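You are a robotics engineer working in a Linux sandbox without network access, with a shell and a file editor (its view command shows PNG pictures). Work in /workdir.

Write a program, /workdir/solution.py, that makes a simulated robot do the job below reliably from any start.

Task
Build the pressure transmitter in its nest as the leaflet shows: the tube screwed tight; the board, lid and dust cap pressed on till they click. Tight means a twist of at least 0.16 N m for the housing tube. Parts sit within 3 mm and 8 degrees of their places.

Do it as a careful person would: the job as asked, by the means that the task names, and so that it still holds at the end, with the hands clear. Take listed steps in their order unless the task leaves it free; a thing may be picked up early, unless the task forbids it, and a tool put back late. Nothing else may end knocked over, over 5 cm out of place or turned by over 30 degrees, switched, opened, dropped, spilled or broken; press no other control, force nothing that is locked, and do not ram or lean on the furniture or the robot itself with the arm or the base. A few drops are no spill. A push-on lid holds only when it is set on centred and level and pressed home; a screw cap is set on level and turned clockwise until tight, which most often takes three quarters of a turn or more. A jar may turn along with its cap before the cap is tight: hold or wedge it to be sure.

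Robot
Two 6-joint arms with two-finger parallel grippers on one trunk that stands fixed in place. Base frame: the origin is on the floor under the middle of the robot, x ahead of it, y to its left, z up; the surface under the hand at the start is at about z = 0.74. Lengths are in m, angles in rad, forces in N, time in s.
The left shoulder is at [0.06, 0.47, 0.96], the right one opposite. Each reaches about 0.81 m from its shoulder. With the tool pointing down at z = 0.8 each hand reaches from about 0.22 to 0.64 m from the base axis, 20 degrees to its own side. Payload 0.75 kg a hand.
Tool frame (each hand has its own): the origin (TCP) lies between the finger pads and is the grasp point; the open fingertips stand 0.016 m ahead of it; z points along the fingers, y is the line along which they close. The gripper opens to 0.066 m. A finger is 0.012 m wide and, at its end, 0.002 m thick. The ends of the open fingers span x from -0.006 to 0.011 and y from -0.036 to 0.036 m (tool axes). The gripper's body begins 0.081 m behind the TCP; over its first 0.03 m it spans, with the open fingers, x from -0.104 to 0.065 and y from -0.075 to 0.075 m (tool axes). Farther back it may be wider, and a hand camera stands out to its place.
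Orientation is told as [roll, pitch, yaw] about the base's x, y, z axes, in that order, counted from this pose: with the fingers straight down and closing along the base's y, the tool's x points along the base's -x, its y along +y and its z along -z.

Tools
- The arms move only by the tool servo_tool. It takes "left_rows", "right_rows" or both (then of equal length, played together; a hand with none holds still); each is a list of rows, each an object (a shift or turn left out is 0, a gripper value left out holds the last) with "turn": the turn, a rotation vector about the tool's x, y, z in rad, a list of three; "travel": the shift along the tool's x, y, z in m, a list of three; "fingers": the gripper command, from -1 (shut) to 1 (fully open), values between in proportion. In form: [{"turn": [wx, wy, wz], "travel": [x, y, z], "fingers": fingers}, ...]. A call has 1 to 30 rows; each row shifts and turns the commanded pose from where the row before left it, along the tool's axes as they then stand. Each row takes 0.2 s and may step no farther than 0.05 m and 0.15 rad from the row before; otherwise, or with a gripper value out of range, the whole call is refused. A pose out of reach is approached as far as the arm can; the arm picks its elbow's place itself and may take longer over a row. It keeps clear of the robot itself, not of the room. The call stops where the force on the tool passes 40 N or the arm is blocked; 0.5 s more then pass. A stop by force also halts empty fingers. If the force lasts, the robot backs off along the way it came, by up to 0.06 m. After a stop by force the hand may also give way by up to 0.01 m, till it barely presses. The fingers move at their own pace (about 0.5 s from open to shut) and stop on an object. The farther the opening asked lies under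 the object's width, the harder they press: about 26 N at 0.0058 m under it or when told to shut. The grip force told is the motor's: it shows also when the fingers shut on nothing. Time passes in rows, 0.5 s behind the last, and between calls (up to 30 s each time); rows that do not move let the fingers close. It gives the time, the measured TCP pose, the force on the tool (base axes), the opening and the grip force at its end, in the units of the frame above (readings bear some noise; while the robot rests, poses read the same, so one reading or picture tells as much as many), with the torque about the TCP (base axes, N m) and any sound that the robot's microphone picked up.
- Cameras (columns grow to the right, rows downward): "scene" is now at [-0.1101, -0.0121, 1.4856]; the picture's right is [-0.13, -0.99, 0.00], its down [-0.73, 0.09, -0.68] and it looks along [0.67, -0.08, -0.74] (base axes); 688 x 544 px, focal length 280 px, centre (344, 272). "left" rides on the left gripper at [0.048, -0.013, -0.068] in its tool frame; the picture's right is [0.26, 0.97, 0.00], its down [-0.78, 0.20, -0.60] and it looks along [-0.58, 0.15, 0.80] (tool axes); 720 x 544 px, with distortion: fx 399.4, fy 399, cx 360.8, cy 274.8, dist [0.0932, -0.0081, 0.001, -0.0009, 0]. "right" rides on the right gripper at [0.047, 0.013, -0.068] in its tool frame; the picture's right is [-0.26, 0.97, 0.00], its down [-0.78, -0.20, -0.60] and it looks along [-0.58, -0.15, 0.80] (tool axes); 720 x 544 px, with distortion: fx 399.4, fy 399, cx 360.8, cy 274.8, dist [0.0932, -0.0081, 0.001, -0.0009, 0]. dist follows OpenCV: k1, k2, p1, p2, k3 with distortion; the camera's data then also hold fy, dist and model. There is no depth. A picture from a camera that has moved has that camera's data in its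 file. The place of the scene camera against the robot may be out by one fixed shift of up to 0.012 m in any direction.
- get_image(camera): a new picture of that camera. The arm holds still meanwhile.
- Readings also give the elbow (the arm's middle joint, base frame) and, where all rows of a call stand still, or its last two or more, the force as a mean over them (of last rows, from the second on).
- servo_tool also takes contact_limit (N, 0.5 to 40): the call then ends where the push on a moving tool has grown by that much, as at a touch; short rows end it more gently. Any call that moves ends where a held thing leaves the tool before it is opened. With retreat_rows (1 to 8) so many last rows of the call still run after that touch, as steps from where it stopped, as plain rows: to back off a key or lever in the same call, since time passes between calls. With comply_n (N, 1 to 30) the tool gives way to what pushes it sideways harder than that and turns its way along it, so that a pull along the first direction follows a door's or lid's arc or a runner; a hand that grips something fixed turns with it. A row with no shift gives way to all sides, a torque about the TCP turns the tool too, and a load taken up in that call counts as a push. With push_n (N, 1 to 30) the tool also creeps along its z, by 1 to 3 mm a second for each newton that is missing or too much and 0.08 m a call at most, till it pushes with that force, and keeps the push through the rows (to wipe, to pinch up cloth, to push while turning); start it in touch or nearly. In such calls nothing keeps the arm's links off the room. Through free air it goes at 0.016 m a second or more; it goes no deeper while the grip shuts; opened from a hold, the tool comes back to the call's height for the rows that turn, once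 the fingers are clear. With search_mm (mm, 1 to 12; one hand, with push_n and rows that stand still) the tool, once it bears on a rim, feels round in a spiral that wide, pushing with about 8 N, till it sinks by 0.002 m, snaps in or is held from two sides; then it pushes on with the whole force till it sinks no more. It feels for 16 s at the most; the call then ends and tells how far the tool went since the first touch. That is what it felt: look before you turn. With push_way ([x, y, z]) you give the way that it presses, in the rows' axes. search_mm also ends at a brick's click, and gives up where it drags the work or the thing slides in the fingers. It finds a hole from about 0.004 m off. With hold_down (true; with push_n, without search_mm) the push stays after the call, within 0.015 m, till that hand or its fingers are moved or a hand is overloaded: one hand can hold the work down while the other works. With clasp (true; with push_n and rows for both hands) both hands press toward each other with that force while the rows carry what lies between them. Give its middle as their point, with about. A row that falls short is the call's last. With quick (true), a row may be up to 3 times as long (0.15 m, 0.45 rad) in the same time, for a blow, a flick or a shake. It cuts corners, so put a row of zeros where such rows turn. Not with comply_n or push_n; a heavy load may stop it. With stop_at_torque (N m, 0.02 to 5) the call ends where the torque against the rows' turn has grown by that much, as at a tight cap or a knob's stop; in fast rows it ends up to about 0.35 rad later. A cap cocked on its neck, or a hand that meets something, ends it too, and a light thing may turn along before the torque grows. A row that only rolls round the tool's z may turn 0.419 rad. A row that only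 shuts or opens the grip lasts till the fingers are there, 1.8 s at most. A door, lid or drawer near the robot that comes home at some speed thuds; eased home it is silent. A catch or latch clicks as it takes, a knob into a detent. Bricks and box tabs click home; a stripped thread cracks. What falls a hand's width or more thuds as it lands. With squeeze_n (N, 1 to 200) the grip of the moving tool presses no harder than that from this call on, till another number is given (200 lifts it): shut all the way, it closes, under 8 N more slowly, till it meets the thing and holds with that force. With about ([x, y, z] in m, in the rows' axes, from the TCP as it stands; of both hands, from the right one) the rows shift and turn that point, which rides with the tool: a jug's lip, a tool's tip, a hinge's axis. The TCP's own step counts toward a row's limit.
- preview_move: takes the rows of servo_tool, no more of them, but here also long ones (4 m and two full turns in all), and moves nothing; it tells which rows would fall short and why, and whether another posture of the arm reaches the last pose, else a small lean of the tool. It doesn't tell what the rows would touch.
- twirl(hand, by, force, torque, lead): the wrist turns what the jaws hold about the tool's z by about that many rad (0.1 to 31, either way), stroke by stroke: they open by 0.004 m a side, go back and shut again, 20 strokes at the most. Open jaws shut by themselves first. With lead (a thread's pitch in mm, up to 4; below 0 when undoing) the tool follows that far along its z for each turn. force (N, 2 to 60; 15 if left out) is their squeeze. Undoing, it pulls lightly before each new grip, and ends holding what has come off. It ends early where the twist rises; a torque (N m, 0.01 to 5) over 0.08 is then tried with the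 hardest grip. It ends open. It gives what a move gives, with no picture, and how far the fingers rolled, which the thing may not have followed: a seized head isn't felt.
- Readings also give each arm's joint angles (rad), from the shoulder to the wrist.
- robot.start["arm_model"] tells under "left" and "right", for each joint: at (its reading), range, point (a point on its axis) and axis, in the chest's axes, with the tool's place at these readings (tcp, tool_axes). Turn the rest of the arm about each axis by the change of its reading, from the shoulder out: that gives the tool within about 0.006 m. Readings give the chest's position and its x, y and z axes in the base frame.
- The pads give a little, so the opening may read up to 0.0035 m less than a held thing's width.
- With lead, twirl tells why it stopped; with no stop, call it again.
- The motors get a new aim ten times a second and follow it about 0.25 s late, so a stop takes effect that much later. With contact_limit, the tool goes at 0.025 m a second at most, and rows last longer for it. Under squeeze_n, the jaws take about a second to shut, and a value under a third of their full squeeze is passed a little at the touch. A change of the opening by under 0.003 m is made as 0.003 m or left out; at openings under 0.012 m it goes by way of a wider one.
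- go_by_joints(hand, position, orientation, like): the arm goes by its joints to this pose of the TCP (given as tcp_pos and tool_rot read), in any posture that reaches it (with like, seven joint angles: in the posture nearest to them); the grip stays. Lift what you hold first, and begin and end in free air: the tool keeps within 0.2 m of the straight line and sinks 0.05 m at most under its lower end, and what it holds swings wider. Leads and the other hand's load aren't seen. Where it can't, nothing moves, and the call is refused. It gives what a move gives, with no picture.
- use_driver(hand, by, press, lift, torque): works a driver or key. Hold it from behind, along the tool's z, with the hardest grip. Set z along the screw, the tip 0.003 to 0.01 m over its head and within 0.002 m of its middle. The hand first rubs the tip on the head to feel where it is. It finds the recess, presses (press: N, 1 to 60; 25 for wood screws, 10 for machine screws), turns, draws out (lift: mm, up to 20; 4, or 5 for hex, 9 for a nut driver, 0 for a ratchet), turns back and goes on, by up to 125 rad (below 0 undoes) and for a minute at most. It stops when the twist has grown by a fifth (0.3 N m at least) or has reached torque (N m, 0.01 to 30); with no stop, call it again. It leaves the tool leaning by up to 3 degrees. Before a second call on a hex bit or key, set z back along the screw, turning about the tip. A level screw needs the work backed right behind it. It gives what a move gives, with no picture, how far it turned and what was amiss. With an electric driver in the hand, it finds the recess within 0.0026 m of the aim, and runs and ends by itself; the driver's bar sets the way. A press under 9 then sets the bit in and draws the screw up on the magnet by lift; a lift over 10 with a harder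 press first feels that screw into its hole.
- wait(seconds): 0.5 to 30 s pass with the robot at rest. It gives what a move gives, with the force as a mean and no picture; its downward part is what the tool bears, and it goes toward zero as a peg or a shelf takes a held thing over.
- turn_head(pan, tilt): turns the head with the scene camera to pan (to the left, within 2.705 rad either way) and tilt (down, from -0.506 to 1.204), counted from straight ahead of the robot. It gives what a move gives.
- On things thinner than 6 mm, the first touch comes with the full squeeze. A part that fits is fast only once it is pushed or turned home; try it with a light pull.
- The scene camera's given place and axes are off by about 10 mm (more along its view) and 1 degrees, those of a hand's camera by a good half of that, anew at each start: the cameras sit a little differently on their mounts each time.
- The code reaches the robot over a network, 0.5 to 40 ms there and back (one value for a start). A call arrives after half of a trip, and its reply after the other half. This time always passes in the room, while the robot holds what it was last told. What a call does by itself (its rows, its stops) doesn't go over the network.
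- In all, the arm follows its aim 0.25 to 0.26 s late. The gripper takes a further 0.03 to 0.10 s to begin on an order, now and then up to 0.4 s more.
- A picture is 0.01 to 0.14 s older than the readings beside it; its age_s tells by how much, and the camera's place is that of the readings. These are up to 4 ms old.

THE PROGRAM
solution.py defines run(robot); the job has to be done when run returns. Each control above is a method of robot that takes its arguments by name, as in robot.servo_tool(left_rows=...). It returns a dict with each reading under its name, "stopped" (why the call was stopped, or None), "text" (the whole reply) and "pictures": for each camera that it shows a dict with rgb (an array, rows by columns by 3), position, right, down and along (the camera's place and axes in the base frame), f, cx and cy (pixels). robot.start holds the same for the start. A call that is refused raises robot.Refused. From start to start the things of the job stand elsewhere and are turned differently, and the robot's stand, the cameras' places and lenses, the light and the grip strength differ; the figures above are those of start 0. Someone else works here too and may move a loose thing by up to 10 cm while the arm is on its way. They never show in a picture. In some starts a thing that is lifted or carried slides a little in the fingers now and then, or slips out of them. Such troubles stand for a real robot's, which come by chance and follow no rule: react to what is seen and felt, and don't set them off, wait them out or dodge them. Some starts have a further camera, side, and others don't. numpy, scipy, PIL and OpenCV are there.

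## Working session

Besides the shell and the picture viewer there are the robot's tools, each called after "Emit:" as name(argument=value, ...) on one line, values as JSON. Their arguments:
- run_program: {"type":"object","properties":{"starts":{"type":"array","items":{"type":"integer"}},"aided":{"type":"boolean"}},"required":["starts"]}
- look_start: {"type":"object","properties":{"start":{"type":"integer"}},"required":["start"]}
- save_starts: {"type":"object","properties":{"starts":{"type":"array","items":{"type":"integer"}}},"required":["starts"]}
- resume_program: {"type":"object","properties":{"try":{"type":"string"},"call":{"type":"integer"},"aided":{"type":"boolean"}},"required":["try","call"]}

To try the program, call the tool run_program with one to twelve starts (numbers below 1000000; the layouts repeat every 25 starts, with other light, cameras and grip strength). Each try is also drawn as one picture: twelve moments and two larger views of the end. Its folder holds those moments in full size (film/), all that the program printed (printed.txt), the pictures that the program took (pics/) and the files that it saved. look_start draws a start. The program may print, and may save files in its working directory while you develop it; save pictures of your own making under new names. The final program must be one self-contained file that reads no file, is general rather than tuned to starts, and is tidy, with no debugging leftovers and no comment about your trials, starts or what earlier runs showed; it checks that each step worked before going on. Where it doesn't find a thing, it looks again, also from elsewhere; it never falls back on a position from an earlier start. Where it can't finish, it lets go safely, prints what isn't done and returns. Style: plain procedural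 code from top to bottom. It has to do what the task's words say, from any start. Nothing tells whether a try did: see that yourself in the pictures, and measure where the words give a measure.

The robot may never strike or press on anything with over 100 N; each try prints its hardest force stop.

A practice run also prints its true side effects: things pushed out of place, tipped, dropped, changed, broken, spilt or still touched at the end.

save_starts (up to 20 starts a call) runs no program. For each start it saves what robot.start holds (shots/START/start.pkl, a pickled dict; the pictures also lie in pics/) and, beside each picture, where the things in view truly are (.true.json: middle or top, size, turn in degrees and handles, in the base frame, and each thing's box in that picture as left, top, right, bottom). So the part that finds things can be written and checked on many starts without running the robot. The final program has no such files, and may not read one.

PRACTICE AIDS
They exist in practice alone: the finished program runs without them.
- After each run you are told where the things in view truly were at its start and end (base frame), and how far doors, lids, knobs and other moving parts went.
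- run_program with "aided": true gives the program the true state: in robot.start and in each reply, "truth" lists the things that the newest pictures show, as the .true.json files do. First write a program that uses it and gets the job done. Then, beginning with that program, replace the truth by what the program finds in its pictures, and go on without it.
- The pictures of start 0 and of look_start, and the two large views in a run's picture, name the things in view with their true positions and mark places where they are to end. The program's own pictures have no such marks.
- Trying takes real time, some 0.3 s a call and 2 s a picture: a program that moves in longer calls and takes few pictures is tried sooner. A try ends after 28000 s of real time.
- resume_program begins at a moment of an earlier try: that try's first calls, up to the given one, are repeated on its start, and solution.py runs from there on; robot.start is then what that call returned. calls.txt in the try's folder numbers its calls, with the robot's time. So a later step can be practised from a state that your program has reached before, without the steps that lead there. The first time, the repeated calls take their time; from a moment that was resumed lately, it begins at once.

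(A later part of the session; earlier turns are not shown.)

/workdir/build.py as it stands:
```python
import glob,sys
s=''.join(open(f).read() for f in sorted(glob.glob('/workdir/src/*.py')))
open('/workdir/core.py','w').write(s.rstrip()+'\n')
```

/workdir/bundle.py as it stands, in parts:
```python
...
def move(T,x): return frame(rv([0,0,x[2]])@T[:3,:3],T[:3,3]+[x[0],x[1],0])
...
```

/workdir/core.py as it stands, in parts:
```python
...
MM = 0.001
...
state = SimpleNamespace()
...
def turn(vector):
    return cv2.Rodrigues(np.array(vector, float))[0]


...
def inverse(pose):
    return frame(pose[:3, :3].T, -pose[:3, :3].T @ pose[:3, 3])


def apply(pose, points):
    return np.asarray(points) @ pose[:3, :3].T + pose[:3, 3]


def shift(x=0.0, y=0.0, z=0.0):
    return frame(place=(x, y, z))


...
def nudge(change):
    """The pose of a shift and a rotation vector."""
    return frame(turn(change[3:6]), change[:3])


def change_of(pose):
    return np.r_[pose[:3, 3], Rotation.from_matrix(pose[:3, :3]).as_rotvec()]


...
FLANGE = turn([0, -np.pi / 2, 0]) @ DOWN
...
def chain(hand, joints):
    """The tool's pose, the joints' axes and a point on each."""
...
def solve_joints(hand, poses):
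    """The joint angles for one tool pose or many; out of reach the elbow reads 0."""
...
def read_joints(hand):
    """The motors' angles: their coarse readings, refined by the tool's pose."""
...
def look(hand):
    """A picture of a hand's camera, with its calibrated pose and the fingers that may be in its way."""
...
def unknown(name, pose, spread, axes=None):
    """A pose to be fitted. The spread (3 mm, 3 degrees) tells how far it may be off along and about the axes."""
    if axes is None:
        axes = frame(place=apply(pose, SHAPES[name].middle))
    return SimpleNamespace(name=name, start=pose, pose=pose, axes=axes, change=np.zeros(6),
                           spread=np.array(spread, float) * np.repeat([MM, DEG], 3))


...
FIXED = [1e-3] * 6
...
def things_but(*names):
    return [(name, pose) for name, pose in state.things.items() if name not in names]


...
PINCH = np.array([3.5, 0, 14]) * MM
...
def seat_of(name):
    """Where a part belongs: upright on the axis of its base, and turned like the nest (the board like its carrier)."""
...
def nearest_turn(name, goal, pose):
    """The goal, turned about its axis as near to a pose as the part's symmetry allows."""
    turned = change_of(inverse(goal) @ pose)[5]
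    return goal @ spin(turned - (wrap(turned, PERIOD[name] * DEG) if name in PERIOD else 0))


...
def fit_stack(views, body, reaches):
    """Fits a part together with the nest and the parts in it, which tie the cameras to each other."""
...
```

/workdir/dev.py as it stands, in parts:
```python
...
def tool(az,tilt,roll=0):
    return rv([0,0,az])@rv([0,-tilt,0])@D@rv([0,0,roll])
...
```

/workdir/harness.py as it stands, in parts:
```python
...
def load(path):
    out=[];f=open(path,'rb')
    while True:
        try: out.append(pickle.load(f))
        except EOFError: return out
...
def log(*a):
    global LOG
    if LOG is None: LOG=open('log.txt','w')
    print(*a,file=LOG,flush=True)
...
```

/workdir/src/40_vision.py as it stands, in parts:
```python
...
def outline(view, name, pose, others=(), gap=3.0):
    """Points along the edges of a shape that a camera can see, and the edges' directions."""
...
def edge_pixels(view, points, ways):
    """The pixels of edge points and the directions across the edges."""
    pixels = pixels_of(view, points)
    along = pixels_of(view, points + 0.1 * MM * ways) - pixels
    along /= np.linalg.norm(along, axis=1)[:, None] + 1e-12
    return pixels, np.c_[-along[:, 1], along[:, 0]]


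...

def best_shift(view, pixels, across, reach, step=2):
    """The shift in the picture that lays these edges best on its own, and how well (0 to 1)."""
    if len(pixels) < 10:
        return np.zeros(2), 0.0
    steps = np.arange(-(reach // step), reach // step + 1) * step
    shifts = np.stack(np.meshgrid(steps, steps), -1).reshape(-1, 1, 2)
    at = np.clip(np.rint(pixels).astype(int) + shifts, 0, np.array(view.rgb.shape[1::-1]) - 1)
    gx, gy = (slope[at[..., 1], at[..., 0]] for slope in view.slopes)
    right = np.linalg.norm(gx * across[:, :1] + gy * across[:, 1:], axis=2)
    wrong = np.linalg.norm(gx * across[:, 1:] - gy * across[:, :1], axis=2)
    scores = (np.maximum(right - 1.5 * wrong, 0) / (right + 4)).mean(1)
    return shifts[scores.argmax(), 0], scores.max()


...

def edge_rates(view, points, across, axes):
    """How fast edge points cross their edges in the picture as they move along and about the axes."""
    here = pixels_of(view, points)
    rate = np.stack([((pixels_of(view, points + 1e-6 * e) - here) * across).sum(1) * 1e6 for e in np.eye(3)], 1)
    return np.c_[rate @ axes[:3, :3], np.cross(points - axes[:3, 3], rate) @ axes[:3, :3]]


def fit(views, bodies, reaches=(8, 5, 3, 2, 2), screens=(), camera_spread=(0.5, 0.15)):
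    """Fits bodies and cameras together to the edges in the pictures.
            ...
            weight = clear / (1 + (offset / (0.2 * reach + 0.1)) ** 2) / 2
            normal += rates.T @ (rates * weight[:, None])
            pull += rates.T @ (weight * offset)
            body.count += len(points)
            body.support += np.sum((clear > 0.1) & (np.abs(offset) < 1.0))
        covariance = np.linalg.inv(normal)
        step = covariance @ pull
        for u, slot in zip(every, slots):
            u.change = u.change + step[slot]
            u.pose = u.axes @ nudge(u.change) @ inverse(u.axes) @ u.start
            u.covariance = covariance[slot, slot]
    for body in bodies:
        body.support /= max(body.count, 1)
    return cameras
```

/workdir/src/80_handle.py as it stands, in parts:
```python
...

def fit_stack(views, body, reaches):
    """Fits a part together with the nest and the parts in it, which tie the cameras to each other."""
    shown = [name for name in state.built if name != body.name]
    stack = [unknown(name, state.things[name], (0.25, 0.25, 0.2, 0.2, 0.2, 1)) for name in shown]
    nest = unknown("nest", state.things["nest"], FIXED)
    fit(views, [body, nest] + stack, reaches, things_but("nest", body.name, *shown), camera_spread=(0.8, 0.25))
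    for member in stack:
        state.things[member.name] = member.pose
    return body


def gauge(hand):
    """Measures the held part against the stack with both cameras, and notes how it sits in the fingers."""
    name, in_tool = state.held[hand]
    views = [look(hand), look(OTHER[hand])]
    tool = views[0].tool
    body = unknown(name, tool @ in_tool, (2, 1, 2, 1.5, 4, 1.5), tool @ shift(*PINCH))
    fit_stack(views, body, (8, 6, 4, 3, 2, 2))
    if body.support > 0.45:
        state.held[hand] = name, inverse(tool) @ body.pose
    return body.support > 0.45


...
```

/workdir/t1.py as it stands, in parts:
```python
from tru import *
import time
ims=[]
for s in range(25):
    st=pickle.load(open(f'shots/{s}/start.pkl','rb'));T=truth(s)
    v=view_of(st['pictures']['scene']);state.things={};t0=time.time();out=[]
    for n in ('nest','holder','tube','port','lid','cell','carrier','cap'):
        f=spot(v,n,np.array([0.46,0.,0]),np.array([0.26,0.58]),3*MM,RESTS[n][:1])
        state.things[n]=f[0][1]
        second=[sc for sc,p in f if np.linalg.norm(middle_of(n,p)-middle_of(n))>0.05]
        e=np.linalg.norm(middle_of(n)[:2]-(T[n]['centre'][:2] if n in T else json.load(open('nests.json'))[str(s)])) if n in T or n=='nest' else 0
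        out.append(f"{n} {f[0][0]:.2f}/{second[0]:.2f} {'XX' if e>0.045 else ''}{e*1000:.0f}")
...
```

```bash
cd /workdir && cat > t5.py <<'E'
import core as c, numpy as np,re,sys,itertools
from scipy.spatial.transform import Rotation as Ro
Ls=open('runs/017_start1/log.txt').read().splitlines()
import harness as H
from core import state
L=H.load('runs/017_start1/replies.pkl')
state.reply=[r for n,k,r in L if n=='wait'][0];q0=c.read_joints('left')
C=[];E=[]
for l in Ls[1:]:
    v=[np.array([float(x) for x in re.split('[ ,]+',m.strip())]) for m in re.findall(r'\[([^\]]*)\]',l)]
    q=q0+v[0]/1000;cmd=q-v[1]/1000
    C.append(c.chain('left',cmd)[0]);E.append(v[1]-v[2])
C=np.array(C);E=np.array(E);Q=c.solve_joints('left',C)
def quant(R,kind,d):
    r=Ro.from_matrix(R)
    if kind=='quat': return Ro.from_quat(np.round(r.as_quat()/d)*d).as_matrix()
    if kind=='rotvec': return Ro.from_rotvec(np.round(r.as_rotvec()/d)*d).as_matrix()
    if kind=='euler': return Ro.from_euler('xyz',np.round(r.as_euler('xyz')/d)*d).as_matrix()
    if kind=='mat':
        u,_,vt=np.linalg.svd(np.round(R/d)*d);return u@vt
res=[]
for kind in('quat','rotvec','euler','mat'):
  for d in (0.005,0.01,0.02):
    for fn,F in (('I',np.eye(3)),('down',c.DOWN),('fl',c.FLANGE.T)):
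      best=(-1,)
      for off in itertools.product((-6,-4,-2,0,2,4,6),repeat=3):
        P=C.copy();P[:,:3,:3]=c.turn(np.array(off)*1e-3)@C[:,:3,:3]
        q1=c.solve_joints('left',P);P[:,:3,:3]=quant(P[:,:3,:3]@F,kind,d)@F.T
        e=(c.solve_joints('left',P)-q1)*1000
        a=(e-e.mean(0))[:,3:];b=(E-E.mean(0))[:,3:]
        r=(a*b).sum()/np.sqrt((a*a).sum()*(b*b).sum())
        if r>best[0]: best=(r,off,a.std(0),b.std(0))
      res.append((best[0],kind,d,fn,best[1:]))
for r in sorted(res,key=lambda r:-r[0])[:8]: print(r)
E
python3 t5.py
```

```text
(np.float64(0.3088022381432159), 'rotvec', 0.005, 'I', ((4, 4, -4), array([1.52, 1.95, 2.04]), array([3.82, 5.07, 5.12])))
(np.float64(0.23809574955479276), 'rotvec', 0.02, 'down', ((4, -2, 0), array([13.38,  6.89, 13.16]), array([3.82, 5.07, 5.12])))
(np.float64(0.22949384481564422), 'rotvec', 0.01, 'down', ((0, 4, 2), array([5.9 , 3.39, 6.16]), array([3.82, 5.07, 5.12])))
(np.float64(0.2259570138100576), 'quat', 0.01, 'down', ((4, -2, -4), array([13.18,  6.99, 12.93]), array([3.82, 5.07, 5.12])))
(np.float64(0.22595701381005737), 'quat', 0.01, 'I', ((4, -2, -4), array([13.18,  6.99, 12.93]), array([3.82, 5.07, 5.12])))
(np.float64(0.22531478139713235), 'rotvec', 0.005, 'down', ((2, 2, 4), array([2.54, 1.61, 2.73]), array([3.82, 5.07, 5.12])))
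(np.float64(0.22357318755368247), 'quat', 0.005, 'down', ((0, 2, -6), array([5.84, 3.74, 5.92]), array([3.82, 5.07, 5.12])))
(np.float64(0.22357318755368188), 'quat', 0.005, 'I', ((0, 2, -6), array([5.84, 3.74, 5.92]), array([3.82, 5.07, 5.12])))
```

```bash
cd /workdir && cat > rp.py <<'E'
import sys,os,pickle
import core as c, harness as H, numpy as np
from core import state,shift,MM,inverse
n,d=pickle.load(open('runs/013_start1/ck_port.pkl','rb'));vars(state).update(d)
L=H.load('runs/013_start1/replies.pkl')
class R:
    def get_image(s,camera): return L[s.i][2]
state.robot=R()
def view(i,hand):
    state.robot.i=i-59;j=i-59
    while 'left_tcp_pos' not in L[j][2]: j-=1
    state.reply=L[j][2];return c.look(hand)
state.built=[];port=state.things.pop('port');ims=[]
for i,z in ((82,27.85),(95,8.25),(101,3.85),(106,2.85)):
    vs=[view(i,'left'),view(i+1,'right')];tool=vs[0].tool;best=None
    for dz in (0,-1.5,-3,-4.5):
        p=shift(z=(z+dz)*MM)@c.nearest_turn('port',c.seat_of('port'),port)
        b=c.fit_stack(vs,c.unknown('port',p,(2,2,2,3,3,2)),(8,6,4,3,2,2))
        print(i,dz,round(b.support,2),c.change_of(inverse(c.nearest_turn('port',c.seat_of('port'),b.pose))@b.pose)*1000,'intool',c.apply(inverse(tool)@b.pose,[0,0,.031])*1000,(inverse(tool)@b.pose)[:3,2]*1000)
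E
python3 rp.py
```

```text
82 0 0.21 [ -0.04   1.34  26.76  31.96  11.87 -23.78] intool [ 3.02 -1.43 15.14] [-331.34  -20.84 -943.28]
82 -1.5 0.27 [ -0.05   0.33  25.58  -2.07   9.35 -14.86] intool [ 3.46 -1.43 16.21] [-313.45    7.58 -949.57]
82 -3 0.37 [ -0.03   1.74  25.41  11.74 -18.49   3.74] intool [ 4.67 -1.01 16.  ] [-297.07  -18.31 -954.68]
82 -4.5 0.32 [  0.74   1.26  24.01   6.68 -19.85   7.79] intool [ 4.35 -0.92 17.58] [-293.56  -14.66 -955.83]
95 0 0.25 [ -1.05   1.34   7.62  33.38  25.34 -12.58] intool [ 3.79  0.02 14.01] [-342.84  -22.15 -939.13]
95 -1.5 0.39 [ -0.45   0.18   5.82 -14.51  -7.15 -13.12] intool [ 4.82  0.11 15.53] [-293.57    3.11 -955.93]
95 -3 0.37 [ -0.47  -0.4    4.65 -19.83   1.97 -15.63] intool [ 4.76 -0.1  16.78] [-298.58   12.29 -954.3 ]
95 -4.5 0.7 [  0.34  -0.21   4.3  -28.26 -42.91  -9.71] intool [ 5.58 -0.   16.93] [-257.18   -2.89 -966.36]
101 0 0.2 [-0.91  0.58  2.88 26.95 21.16 -7.73] intool [ 4.31 -0.33 14.4 ] [-340.07  -13.31 -940.3 ]
101 -1.5 0.34 [-0.18 -0.58  1.01 -8.17  6.4  -2.57] intool [ 4.62 -0.25 16.25] [-311.34    9.68 -950.25]
101 -3 0.71 [  0.22  -0.28   0.2   -8.53 -28.03  -3.4 ] intool [ 5.58 -0.32 16.8 ] [-282.77   -7.33 -959.16]
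101 -4.5 0.7 [  0.3   -0.35   0.02  -2.82 -23.78  -0.23] intool [ 5.34 -0.43 17.06] [-289.05  -10.16 -957.26]
106 0 0.37 [ -0.29  -0.03   1.22   6.03  21.36 -16.14] intool [22.36 -4.47 58.91] [-346.25   13.72 -938.04]
106 -1.5 0.61 [-0.21  0.12 -0.22  0.68  7.19  2.51] intool [23.27 -4.39 60.11] [-332.17   11.3  -943.15]
106 -3 0.7 [-0.3   0.41 -0.48  7.59  6.82  1.84] intool [23.48 -4.38 60.31] [-335.21    5.17 -942.13]
106 -4.5 0.7 [-0.3   0.67 -1.03 18.12 11.6   1.75] intool [23.5  -4.37 60.89] [-344.13   -1.46 -938.92]
```

```bash
cd /workdir && cat >> src/40_vision.py <<'E'


def edge_strength(gx, gy, across):
    """How well the picture's slopes tell of an edge that runs the expected way (0 to 1)."""
    right = np.linalg.norm(gx * across[..., :1] + gy * across[..., 1:], axis=-1)
    wrong = np.linalg.norm(gx * across[..., 1:] - gy * across[..., :1], axis=-1)
    return np.maximum(right - 1.5 * wrong, 0) / (right + 4)


def likely_changes(views, body, screens, scale, count):
    """Draws many changes of a body's pose, and gives those that lay its edges best on the pictures' own."""
    steps, rates, profiles = np.arange(-60, 61), [np.zeros((1, 6))], [np.zeros((1, 121))]
    for view in views:
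        points, ways = outline(view, body.name, body.pose, screens, 6)
        if len(points):
            pixels, across = edge_pixels(view, points, ways)
            grid = (pixels[:, None] + across[:, None] * steps[:, None]).astype(np.float32)
            profiles.append(edge_strength(*(cv2.remap(s, grid, None, cv2.INTER_LINEAR) for s in view.slopes),
                                          across[:, None]))
            rates.append(edge_rates(view, points, across, body.axes))
    rates, profiles = np.vstack(rates), np.vstack(profiles)
    draws = np.random.default_rng(0).normal(size=(5000, 6)) * scale
    offsets = (draws * body.spread) @ rates.T
    scores = profiles[np.arange(len(rates)), np.clip(np.rint(offsets).astype(int), -60, 60) + 60].mean(1)
    best = []
    for _ in range(count):
        best.append(scores.argmax())
        scores[np.abs(offsets - offsets[best[-1]]).mean(1) < 2.5] = -1
    return body.change + draws[best] * body.spread


def sought(views, body, screens):
    """The body, fitted from the best of several starts within its spread."""
    tries = []
    for change in likely_changes(views, body, screens, 1.0, 4):
        one = SimpleNamespace(**vars(body))
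        move(one, change)
        move(one, likely_changes(views, one, screens, 0.25, 1)[0])
        fit(views, [one], (4, 3, 2, 2), screens, (0.2, 0.05))
        tries.append(one)
    return max(tries, key=lambda one: one.support - 0.004 * np.sum((one.change / one.spread) ** 2))
E
python3 - <<'E'
p='/workdir/src/40_vision.py';s=open(p).read()
a=s.index('def edge_strength');b=s.index('def likely_changes')
es=s[a:b];s=s[:a]+s[b:]
s=s.replace('def best_shift(',es+'def best_shift(')
s=s.replace('''    gx, gy = (slope[at[..., 1], at[..., 0]] for slope in view.slopes)
    right = np.linalg.norm(gx * across[:, :1] + gy * across[:, 1:], axis=2)
    wrong = np.linalg.norm(gx * across[:, 1:] - gy * across[:, :1], axis=2)
    scores = (np.maximum(right - 1.5 * wrong, 0) / (right + 4)).mean(1)
''','''    scores = edge_strength(*(slope[at[..., 1], at[..., 0]] for slope in view.slopes), across).mean(1)
''')
s=s.replace('''def edge_rates(''','''def move(body, change):
    body.change, body.pose = change, body.axes @ nudge(change) @ inverse(body.axes) @ body.start


def edge_rates(''')
s=s.replace('''            u.change = u.change + step[slot]
            u.pose = u.axes @ nudge(u.change) @ inverse(u.axes) @ u.start
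''','''            move(u, u.change + step[slot])
''')
s=s.replace('move(','displace(')
open(p,'w').write(s)

p='/workdir/src/80_handle.py';s=open(p).read()
a=s.index('def fit_stack');b=s.index('def gauge')
s=s[:a]+'''def fit_stack(views, body):
    """Fits a part together with the nest and the parts in it, which tie the cameras to each other."""
    shown = [name for name in state.built if name != body.name]
    stack = [unknown(name, state.things[name], (0.25, 0.25, 0.2, 0.2, 0.2, 1)) for name in shown]
    stack.append(unknown("nest", state.things["nest"], FIXED))
    around = things_but("nest", body.name, *shown)
    cameras = fit(views, stack, (6, 4, 3), around + [(body.name, body.pose)], (0.8, 0.25))
    views = [SimpleNamespace(**{**vars(view), "pose": camera.pose}) for view, camera in zip(views, cameras)]
    body = sought(views, body, things_but(body.name))
    fit(views, [body] + stack, (3, 2, 2), around, (0.4, 0.12))
    for member in stack[:-1]:
        state.things[member.name] = member.pose
    return body


'''+s[b:]
s=s.replace('''    body = unknown(name, tool @ in_tool, (2, 1, 2, 1.5, 4, 1.5), tool @ shift(*PINCH))
    fit_stack(views, body, (8, 6, 4, 3, 2, 2))
''','''    body = fit_stack(views, unknown(name, tool @ in_tool, (1.5, 0.5, 2, 1, 4, 1), tool @ shift(*PINCH)))
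''')
open(p,'w').write(s)
E
python3 build.py; python3 - <<'E'
s=open('/workdir/rp.py').read()
s=s[:s.index('for i,z in')]+'''import time
state.held['left']=('port',None)
for i,z in ((82,27.85),(95,8.25),(101,3.85),(106,2.85)):
    vs=[view(i,'left'),view(i+1,'right')];tool=vs[0].tool;best=None
    for dz in (0,-3,-7):
        p=shift(z=(z+dz)*MM)@c.nearest_turn('port',c.seat_of('port'),port);t=time.time()
        if i==82: p=shift(0,.0019)@p
        b=c.fit_stack(vs,c.unknown('port',p,(1.5,.5,2,1,4,1),tool@shift(*c.PINCH)) if i<106 else c.unknown('port',p,(1,1,2,2,2,2)))
        print(i,dz,round(b.support,2),c.change_of(inverse(c.nearest_turn('port',c.seat_of('port'),b.pose))@b.pose)*1000,'intool',c.apply(inverse(tool)@b.pose,[0,0,.031])*1000,(inverse(tool)@b.pose)[:3,2]*1000,round(time.time()-t,2))
'''
open('/workdir/rp.py','w').write(s)
E
python3 rp.py
```

```text
82 0 0.73 [  0.32   2.16  24.92 -12.77 -21.48  -3.47] intool [ 5.18  0.14 16.36] [-282.83    1.43 -959.17] 0.65
82 -3 0.73 [  0.28   2.17  24.92 -12.19 -20.42  -3.26] intool [ 5.18  0.14 16.36] [-283.99    1.46 -958.83] 0.57
82 -7 0.73 [  0.32   2.15  24.88 -12.38 -20.81  -3.87] intool [ 5.17  0.14 16.41] [-283.58    1.43 -958.95] 0.58
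95 0 0.71 [  0.29  -0.18   4.56 -27.77 -43.67  -3.  ] intool [ 5.56 -0.03 16.66] [-256.77   -3.87 -966.46] 0.51
95 -3 0.72 [  0.23  -0.19   4.64 -28.67 -42.61  -4.3 ] intool [ 5.57 -0.03 16.57] [-257.22   -2.53 -966.35] 0.53
95 -7 0.72 [  0.32  -0.16   4.5  -27.   -43.77  -2.97] intool [ 5.56 -0.02 16.72] [-257.06   -4.59 -966.38] 0.51
101 0 0.69 [  0.26  -0.41   0.19  -4.98 -26.27  -0.08] intool [ 5.38 -0.48 16.87] [-285.95   -9.56 -958.2 ] 0.49
101 -3 0.7 [  0.3   -0.42   0.15  -5.46 -26.8   -0.26] intool [ 5.38 -0.47 16.91] [-285.28   -9.4  -958.4 ] 0.46
101 -7 0.7 [  0.34  -0.44   0.14  -5.58 -27.37   0.03] intool [ 5.36 -0.47 16.93] [-284.75   -9.59 -958.55] 0.44
106 0 0.67 [-0.07  0.35 -0.74  6.43  5.77 -2.44] intool [23.39 -4.3  60.63] [-333.79    5.61 -942.63] 0.44
106 -3 0.69 [-0.16  0.68 -1.15 18.91 12.59 -0.62] intool [23.4  -4.3  61.06] [-345.29   -1.66 -938.49] 0.47
106 -7 0.65 [-0.03  0.31 -0.76  6.04  4.96 -3.38] intool [23.36 -4.32 60.65] [-332.95    5.53 -942.93] 0.46
```

```bash
cd /workdir; ls; wc -l src/*.py; cat src/10_head.py src/20_shapes.py src/30_arm.py
```

```text
__pycache__
build.py
bundle.pkl
bundle.py
core.py
crop.py
dev.py
dims.py
errm.py
fing.py
fing2.py
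fing3.py
harness.py
jm.py
kin.py
mont.py
nests.json
nests.py
ov.py
pics
plot.py
rp.py
runs
shapes.py
shots
solution.py
src
start0
stiff.py
t1.py
t2.py
t3.py
t4.py
t5.py
tab.py
tru.py
v
vis.py
   83 src/10_head.py
   71 src/20_shapes.py
  217 src/30_arm.py
  101 src/35_room.py
  239 src/40_vision.py
  131 src/45_colour.py
  120 src/50_calib.py
  102 src/60_find.py
   98 src/70_plan.py
  165 src/80_handle.py
   29 src/90_run.py
 1356 total
"""Builds the pressure transmitter in its nest.

The arms are first calibrated on the nest, which is screwed to the bench. Each part is then found, gripped,
measured in the fingers by both hand cameras, set on the stack and checked there. Poses are 4x4 matrices in the
base frame, in metres; shapes are given in millimetres.
"""
import itertools
from types import SimpleNamespace

import cv2
import numpy as np
from scipy.optimize import least_squares
from scipy.spatial import ConvexHull
from scipy.spatial.transform import Rotation

MM = 0.001
DEG = np.pi / 180
BENCH = 0.74
HANDS = ("left", "right")
OTHER = {"left": "right", "right": "left"}
SIDE = {"left": 1, "right": -1}
UP = np.array([0.0, 0.0, 1.0])

state = SimpleNamespace()


class Stuck(Exception):
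    """The job cannot go on."""


# ---------------------------------------------------------------- poses

def turn(vector):
    return cv2.Rodrigues(np.array(vector, float))[0]


def frame(axes=np.eye(3), place=(0, 0, 0)):
    pose = np.eye(4)
    pose[:3, :3], pose[:3, 3] = axes, place
    return pose


def inverse(pose):
    return frame(pose[:3, :3].T, -pose[:3, :3].T @ pose[:3, 3])


def apply(pose, points):
    return np.asarray(points) @ pose[:3, :3].T + pose[:3, 3]


def shift(x=0.0, y=0.0, z=0.0):
    return frame(place=(x, y, z))


def spin(angle):
    return frame(turn([0, 0, angle]))


def nudge(change):
    """The pose of a shift and a rotation vector."""
    return frame(turn(change[3:6]), change[:3])


def change_of(pose):
    return np.r_[pose[:3, 3], Rotation.from_matrix(pose[:3, :3]).as_rotvec()]


def blend(start, end, share):
    rotation = change_of(inverse(start) @ end)[3:]
    return frame(start[:3, :3] @ turn(rotation * share), start[:3, 3] + share * (end[:3, 3] - start[:3, 3]))


def yaw_of(pose):
    return np.arctan2(pose[1, 0], pose[0, 0])


def wrap(angle, period=2 * np.pi):
    return (angle + period / 2) % period - period / 2


def lean_of(pose):
    return np.arccos(np.clip(pose[2, 2], -1, 1))


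# ---------------------------------------------------------------- shapes

def lathe(profile, sides=36, at=(0, 0), phase=0.0):
    """The corners of a round solid, from (diameter, height) pairs."""
    a = phase + np.arange(sides) * 2 * np.pi / sides
    return np.vstack([np.c_[at[0] + d / 2 * np.cos(a), at[1] + d / 2 * np.sin(a), np.full(sides, z)]
                      for d, z in profile])


def disc(diameter, low, high, sides=36, at=(0, 0)):
    return lathe([(diameter, low), (diameter, high)], sides, at)


def hexagon(*profile):
    """A six-sided solid, from (width across flats, height) pairs."""
    return lathe([(flats / np.cos(30 * DEG), z) for flats, z in profile], 6, phase=30 * DEG)


def block(xs, ys, zs):
    return np.array(list(itertools.product(xs, ys, zs)), float)


def shape(*solids, crease=56):
    """A union of convex solids: their face planes, and each edge with the two faces that meet in it.

    Edges show in a picture on the outline, and where the faces meet at more than the crease angle.
    """
    ends, faces, planes = [], [], []
    for corners in solids:
        hull = ConvexHull(corners * MM)
        equations = hull.equations
        planes.append(equations[np.unique(equations.round(6), axis=0, return_index=True)[1]])
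        for i, j in np.ndindex(hull.neighbors.shape):
            k = hull.neighbors[i, j]
            if k > i and equations[i, :3] @ equations[k, :3] < 0.9999:
                ends.append(hull.points[np.delete(hull.simplices[i], j)])
                faces.append(equations[[i, k]])
    faces = np.array(faces)
    corners = np.vstack(solids) * MM
    middle = (corners.min(0) + corners.max(0)) / 2
    return SimpleNamespace(solids=[s * MM for s in solids], corners=corners, planes=planes, ends=np.array(ends),
                           faces=faces, sharp=(faces[:, 0, :3] * faces[:, 1, :3]).sum(1) < np.cos(crease * DEG),
                           middle=middle, radius=np.linalg.norm(corners - middle, axis=1).max())


SHAPES = {
    "nest": shape(block((-54.9, 54.9), (-42, 42), (0, 8.2)), hexagon((59.1, 8.2), (59.1, 35.2)),
                  hexagon((41.7, 35.2), (41.7, 35.23)),
                  *[disc(9.6, 8.2, 11.5, 16, (x, y)) for x in (-45, 45) for y in (-32, 32)]),
    "holder": shape(block((-65, 65), (-30, 30), (0, 21.6)), disc(22.4, 21.6, 21.63, 24, (-36, 0)),
                    disc(15.9, 21.6, 30, 20, (10, 0)), disc(11, 30, 34.5, 20, (10, 0)),
                    block((30, 60), (-6, 6), (21.6, 30.4))),
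    "port": shape(disc(20.8, 0, 18), hexagon((39.4, 18), (41.4, 19), (41.4, 32.9), (39.4, 33.9)),
                  lathe([(34, 33.9), (34, 42.9), (32, 43.9)]), lathe([(12.2, 43.9), (12.2, 50.4), (9.2, 51.9)], 24),
                  disc(2.6, 51.9, 51.93, 12), crease=40),
    "gasket": shape(lathe([(17.6 + 4.4 * np.cos(a), 2.2 + 2.2 * np.sin(a)) for a in np.arange(-3, 4) * 30 * DEG])),
    "cell": shape(lathe([(25.9, 0), (25.9, 13), (24.7, 13.6)]), disc(16.8, 13.6, 13.63), disc(8, 13.63, 13.66, 24)),
    "carrier": shape(disc(31.9, 0, 10.9), *[block((9.5 * s, 14.7 * s), (-3.95, 3.95), (10.9, 24.8)) for s in (-1, 1)]),
    "board": shape(block((-12, 12), (-0.8, 0.8), (0, 37.6))),
    "tube": shape(disc(41.4, 0, 11.8), disc(40, 11.8, 80), disc(34, 80, 80.03), disc(35, -0.03, 0)),
    "lid": shape(disc(32, 0, 6.9), lathe([(40, 6.9), (40, 15.5), (38.6, 16.2)]),
                 lathe([(12.1, 16.2), (12.1, 27.5), (10.1, 28.5)], 24)),
    "cap": shape(disc(18, 0, 2.5), lathe([(17.2, 2.5), (17.2, 14.7), (15.2, 15.7)])),
    "finger": shape(np.array([[-1.5, 0, 17], [8.5, 0, 17.8], [-1.5, 2, 17], [8.5, 2, 17.5], [-26, 7, -50],
                              [36, 7, -50], [-26, 30, -50], [36, 32, -50], [14.3, 17.3, -15]])),
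}

# The three straight edges that the hand's camera sees of a fingertip, in the tool frame with the fingers shut.
TIP_EDGES = MM * np.array([[(0.5, -0.09, 17.25), (6.5, 0.03, 17.48)], [(-3.31, 0.24, 13.8), (-13.69, 3.13, -15)],
                           [(8.29, 3.11, 14.55), (12.94, 13.05, -8.4)]])

# ---------------------------------------------------------------- arms
# Joints: waist, shoulder, elbow, forearm roll, wrist pitch, wrist roll, counted alike for both arms.

SHOULDER = {hand: np.array([0.06, 0.47 * SIDE[hand], 0.96]) for hand in HANDS}
UPPER_ARM, FOREARM, HAND_LENGTH = np.array([0.05955, 0, 0.3]), 0.3, 0.2
DOWN = np.diag([-1.0, 1.0, -1.0])
FLANGE = turn([0, -np.pi / 2, 0]) @ DOWN
LOWEST = np.array([-1.8, -1.0, 0.47, -2.6, 0.22, -2.9])
HIGHEST = np.array([1.8, 1.19, 2.9, 2.6, 2.1, 2.9])
STIFFNESS = np.array([250.0, 280.0, 230.0, 25.0, 45.0, 10.0])
MIRROR = {hand: np.array([-side, 1, 1, -side, 1, -side]) for hand, side in SIDE.items()}
OPEN = 0.066


def chain(hand, joints):
    """The tool's pose, the joints' axes and a point on each."""
    axes, points = [], []
    rotation, place = np.eye(3), SHOULDER[hand]
    links = (np.zeros(3), UPPER_ARM, [FOREARM, 0, 0], np.zeros(3), np.zeros(3), [HAND_LENGTH, 0, 0])
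    for axis, angle, link in zip((2, 1, 1, 0, 1, 0), joints - [0, 0, np.pi / 2, 0, 0, 0], links):
        axes.append(rotation[:, axis])
        points.append(place)
        rotation = rotation @ turn(np.eye(3)[axis] * angle)
        place = place + rotation @ link
    return frame(rotation @ FLANGE, place), np.array(axes), np.array(points)


def jacobian(hand, joints, point):
    _, axes, points = chain(hand, joints)
    return np.vstack([np.cross(axes, point - points).T, axes.T])


def solve_joints(hand, poses):
    """The joint angles for one tool pose or many; out of reach the elbow reads 0."""
    wrist = poses[..., :3, 3] - HAND_LENGTH * poses[..., :3, 2] - SHOULDER[hand]
    waist = np.arctan2(wrist[..., 1], wrist[..., 0])
    span, upper = np.linalg.norm(wrist, axis=-1), np.linalg.norm(UPPER_ARM)
    bend = np.arccos(np.clip((span ** 2 - upper ** 2 - FOREARM ** 2) / (2 * upper * FOREARM), -1, 1))
    crook = np.arctan2(UPPER_ARM[0], UPPER_ARM[2])
    shoulder = np.arccos(wrist[..., 2] / span) - crook - np.arctan2(FOREARM * np.sin(bend),
                                                                    upper + FOREARM * np.cos(bend))
    elbow = bend + crook
    forearm = Rotation.from_euler("ZY", np.c_[waist.ravel(), (shoulder + elbow).ravel() - np.pi / 2]).inv()
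    m = forearm.as_matrix().reshape(waist.shape + (3, 3)) @ poses[..., :3, :3] @ FLANGE.T
    return np.stack([waist, shoulder, np.where(bend > 0, elbow, 0), np.arctan2(m[..., 1, 0], -m[..., 2, 0]),
                     np.arccos(np.clip(m[..., 0, 0], -1, 1)), np.arctan2(m[..., 0, 1], m[..., 0, 2])], -1)


def levers(hand, joints):
    """How far the hand's weight hangs out from each joint."""
    tool = chain(hand, joints)[0]
    return -jacobian(hand, joints, apply(tool, [0, 0, -0.12]))[2]


def true_joints(hand, joints, errors=None):
    """The links' angles at these motor readings: each is off by a constant and sags with its lever."""
    errors = state.errors[hand] if errors is None else errors
    return joints + errors[:6] + errors[6:12] * (levers(hand, joints) - [0, 0.4, 0.25, 0, 0, 0])


def motor_joints(hand, tool):
    joints = solve_joints(hand, tool)
    motors = joints - state.errors[hand][:6]
    return motors - (true_joints(hand, motors) - joints)


def read_pose(reply, hand):
    return frame(Rotation.from_euler("xyz", reply[hand + "_tool_rot"]).as_matrix() @ DOWN, reply[hand + "_tcp_pos"])


def read_joints(hand):
    """The motors' angles: their coarse readings, refined by the tool's pose."""
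    joints = np.delete(state.reply[hand + "_joint angles"], 2) * MIRROR[hand]
    rough, read = chain(hand, joints)[0], read_pose(state.reply, hand)
    miss = np.r_[read[:3, 3] - rough[:3, 3], change_of(read @ inverse(rough))[3:]]
    weights = np.array([8, 8, 8, 0.6, 0.6, 0.6])
    rates = weights[:, None] * jacobian(hand, joints, rough[:3, 3])
    return joints + np.linalg.solve(rates.T @ rates + np.eye(6), rates.T @ (weights * miss))


def tool_pose(hand):
    return chain(hand, true_joints(hand, read_joints(hand)))[0]


def opening(hand):
    return state.reply[hand + "_opening"]


def reachable(hand, poses):
    joints = solve_joints(hand, poses) - state.errors[hand][:6]
    return ((joints > LOWEST) & (joints < HIGHEST)).all(-1)


def bearing(hand, point):
    return np.arctan2(point[1] - SHOULDER[hand][1], point[0] - SHOULDER[hand][0])


def slanted(heading, slant, place=(0, 0, 0)):
    """A tool pose whose fingers lean from straight down toward a heading, the camera behind them."""
    return frame(turn([0, 0, heading]) @ turn([0, -slant, 0]) @ DOWN, place)


def play(hand, aims, step=0.03, fingers=None, **options):
    """Sends the motors through these joint aims. The commanded pose is kept track of."""
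    rows, joints = [], state.aim[hand]
    pose = chain(hand, joints)[0]
    for aim in aims:
        count = 1
        while True:
            poses = [chain(hand, joints + (aim - joints) * (i + 1) / count)[0] for i in range(count)]
            moves = np.array([change_of(inverse(a) @ b) for a, b in zip([pose] + poses, poses)])
            excess = max(np.linalg.norm(moves[:, :3], axis=1).max() / step,
                         np.linalg.norm(moves[:, 3:], axis=1).max() / min(0.14, 6 * step))
            if excess <= 1:
                break
            count = int(np.ceil(count * excess))
        rows += [{"travel": move[:3].tolist(), "turn": move[3:].tolist()} for move in moves]
        joints, pose = aim, poses[-1]
    if fingers is not None:
        rows[0]["fingers"] = float(np.clip(2 * fingers / OPEN - 1, -1, 1))
    state.aim[hand] = joints
    for first in range(0, len(rows), 30):
        state.reply = state.robot.servo_tool(**{hand + "_rows": rows[first:first + 30]}, **options)
        state.clicks += "click" in state.reply["text"]
        if state.reply["stopped"]:
            print(f"the {hand} arm {state.reply['stopped']}")
            state.aim[hand] = read_joints(hand)
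            return False
    return True


def lags(hand, joints):
    """How far each joint trails its aim while it slides backward (row 0) and forward (row 1)."""
    lever = levers(hand, joints)
    return MM * np.array([[2.5, 70 * lever[1], 17, 3.5, 6, 4], [-2.5, 11 * lever[1], -1, -3.5, -6, -4]]) \
        + state.lag_change[hand]


def follow(hand, goals, step=0.03, learn=True, **options):
    """Takes the motors through these joint goals, each aim led by the friction of the way that its joint goes."""
    now = read_joints(hand)
    lead = now - state.aim[hand]
    aims, way = [], np.zeros(6)
    for goal in goals:
        moves = np.abs(goal - now) > 1e-5
        way = np.where(moves, np.sign(goal - now), way)
        lag = lags(hand, goal)
        lead = np.where(moves, np.where(way > 0, lag[1], lag[0]), lead)
        aims.append(goal - lead)
        now = goal
    done = play(hand, aims, step, **options)
    if done and learn:
        miss = np.clip(read_joints(hand) - now, -4 * MM, 4 * MM)
        state.lag_change[hand] += 0.6 * np.array([miss * (way < 0), miss * (way > 0)])
        state.lag_change[hand] = np.clip(state.lag_change[hand], -12 * MM, 12 * MM)
    return done


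def glide(hand, goal, step=0.03, **options):
    """Moves the tool along a straight line."""
    start = tool_pose(hand)
    move = change_of(inverse(start) @ goal)
    count = int(max(np.linalg.norm(move[:3]) / step, np.linalg.norm(move[3:]) / min(0.14, 6 * step)) * 1.15) + 1
    return follow(hand, [motor_joints(hand, blend(start, goal, (i + 1) / count)) for i in range(count)], step,
                  **options)


def miss_of(hand, goal, point):
    """The shift of a point of the tool, and the turn, that are left to a goal pose."""
    tool = tool_pose(hand)
    return np.r_[apply(goal, point) - apply(tool, point), change_of(goal @ inverse(tool))[3:]]


def inch(hand, goal, point, **options):
    """One small step. Heavy joints that would hardly move are left stuck, and the wrist makes up for them."""
    joints = read_joints(hand)
    weights = 1 / (MM * np.array([0.15, 0.15, 0.4, 6, 6, 6]))
    rates = weights[:, None] * jacobian(hand, true_joints(hand, joints), apply(tool_pose(hand), point))
    miss = weights * miss_of(hand, goal, point)
    free = np.ones(6, bool)
    for least in ([1.2, 1.0, 2.5, 0, 0, 0], [0, 0, 0, 0.7, 0.5, 3], np.zeros(6)):
        move = np.zeros(6)
        move[free] = np.linalg.lstsq(rates[:, free], miss, rcond=None)[0]
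        free &= np.abs(move) >= MM * np.array(least)
    return follow(hand, [joints + move], **options)


def settle(hand, goal, point=(0, 0, 0.016), within=0.35 * MM, tries=6):
    """Brings a point of the tool to rest on its goal."""
    for _ in range(tries):
        miss = miss_of(hand, goal, point)
        if np.linalg.norm(miss[:3] * [1, 1, 0.5]) < within and np.linalg.norm(miss[3:]) < 0.7 * DEG:
            break
        if not inch(hand, goal, point):
            return False
    return True


def set_fingers(hand, width, squeeze=200):
    return play(hand, [state.aim[hand]], fingers=width, squeeze_n=squeeze)


def swing(hand, goal):
    """Goes by the joints through free air. This also fixes the commanded pose anew."""
    joints = motor_joints(hand, goal)
    joints = joints - lags(hand, joints).mean(0)
    pose = chain(hand, joints)[0]
    try:
        state.reply = state.robot.go_by_joints(
            hand=hand, position=pose[:3, 3].tolist(), like=np.insert(joints * MIRROR[hand], 2, 0).tolist(),
            orientation=Rotation.from_matrix(pose[:3, :3] @ DOWN).as_euler("xyz").tolist())
    except state.robot.Refused:
        return follow(hand, [joints])
    state.aim[hand] = read_joints(hand) if state.reply["stopped"] else joints
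    return not state.reply["stopped"]
```

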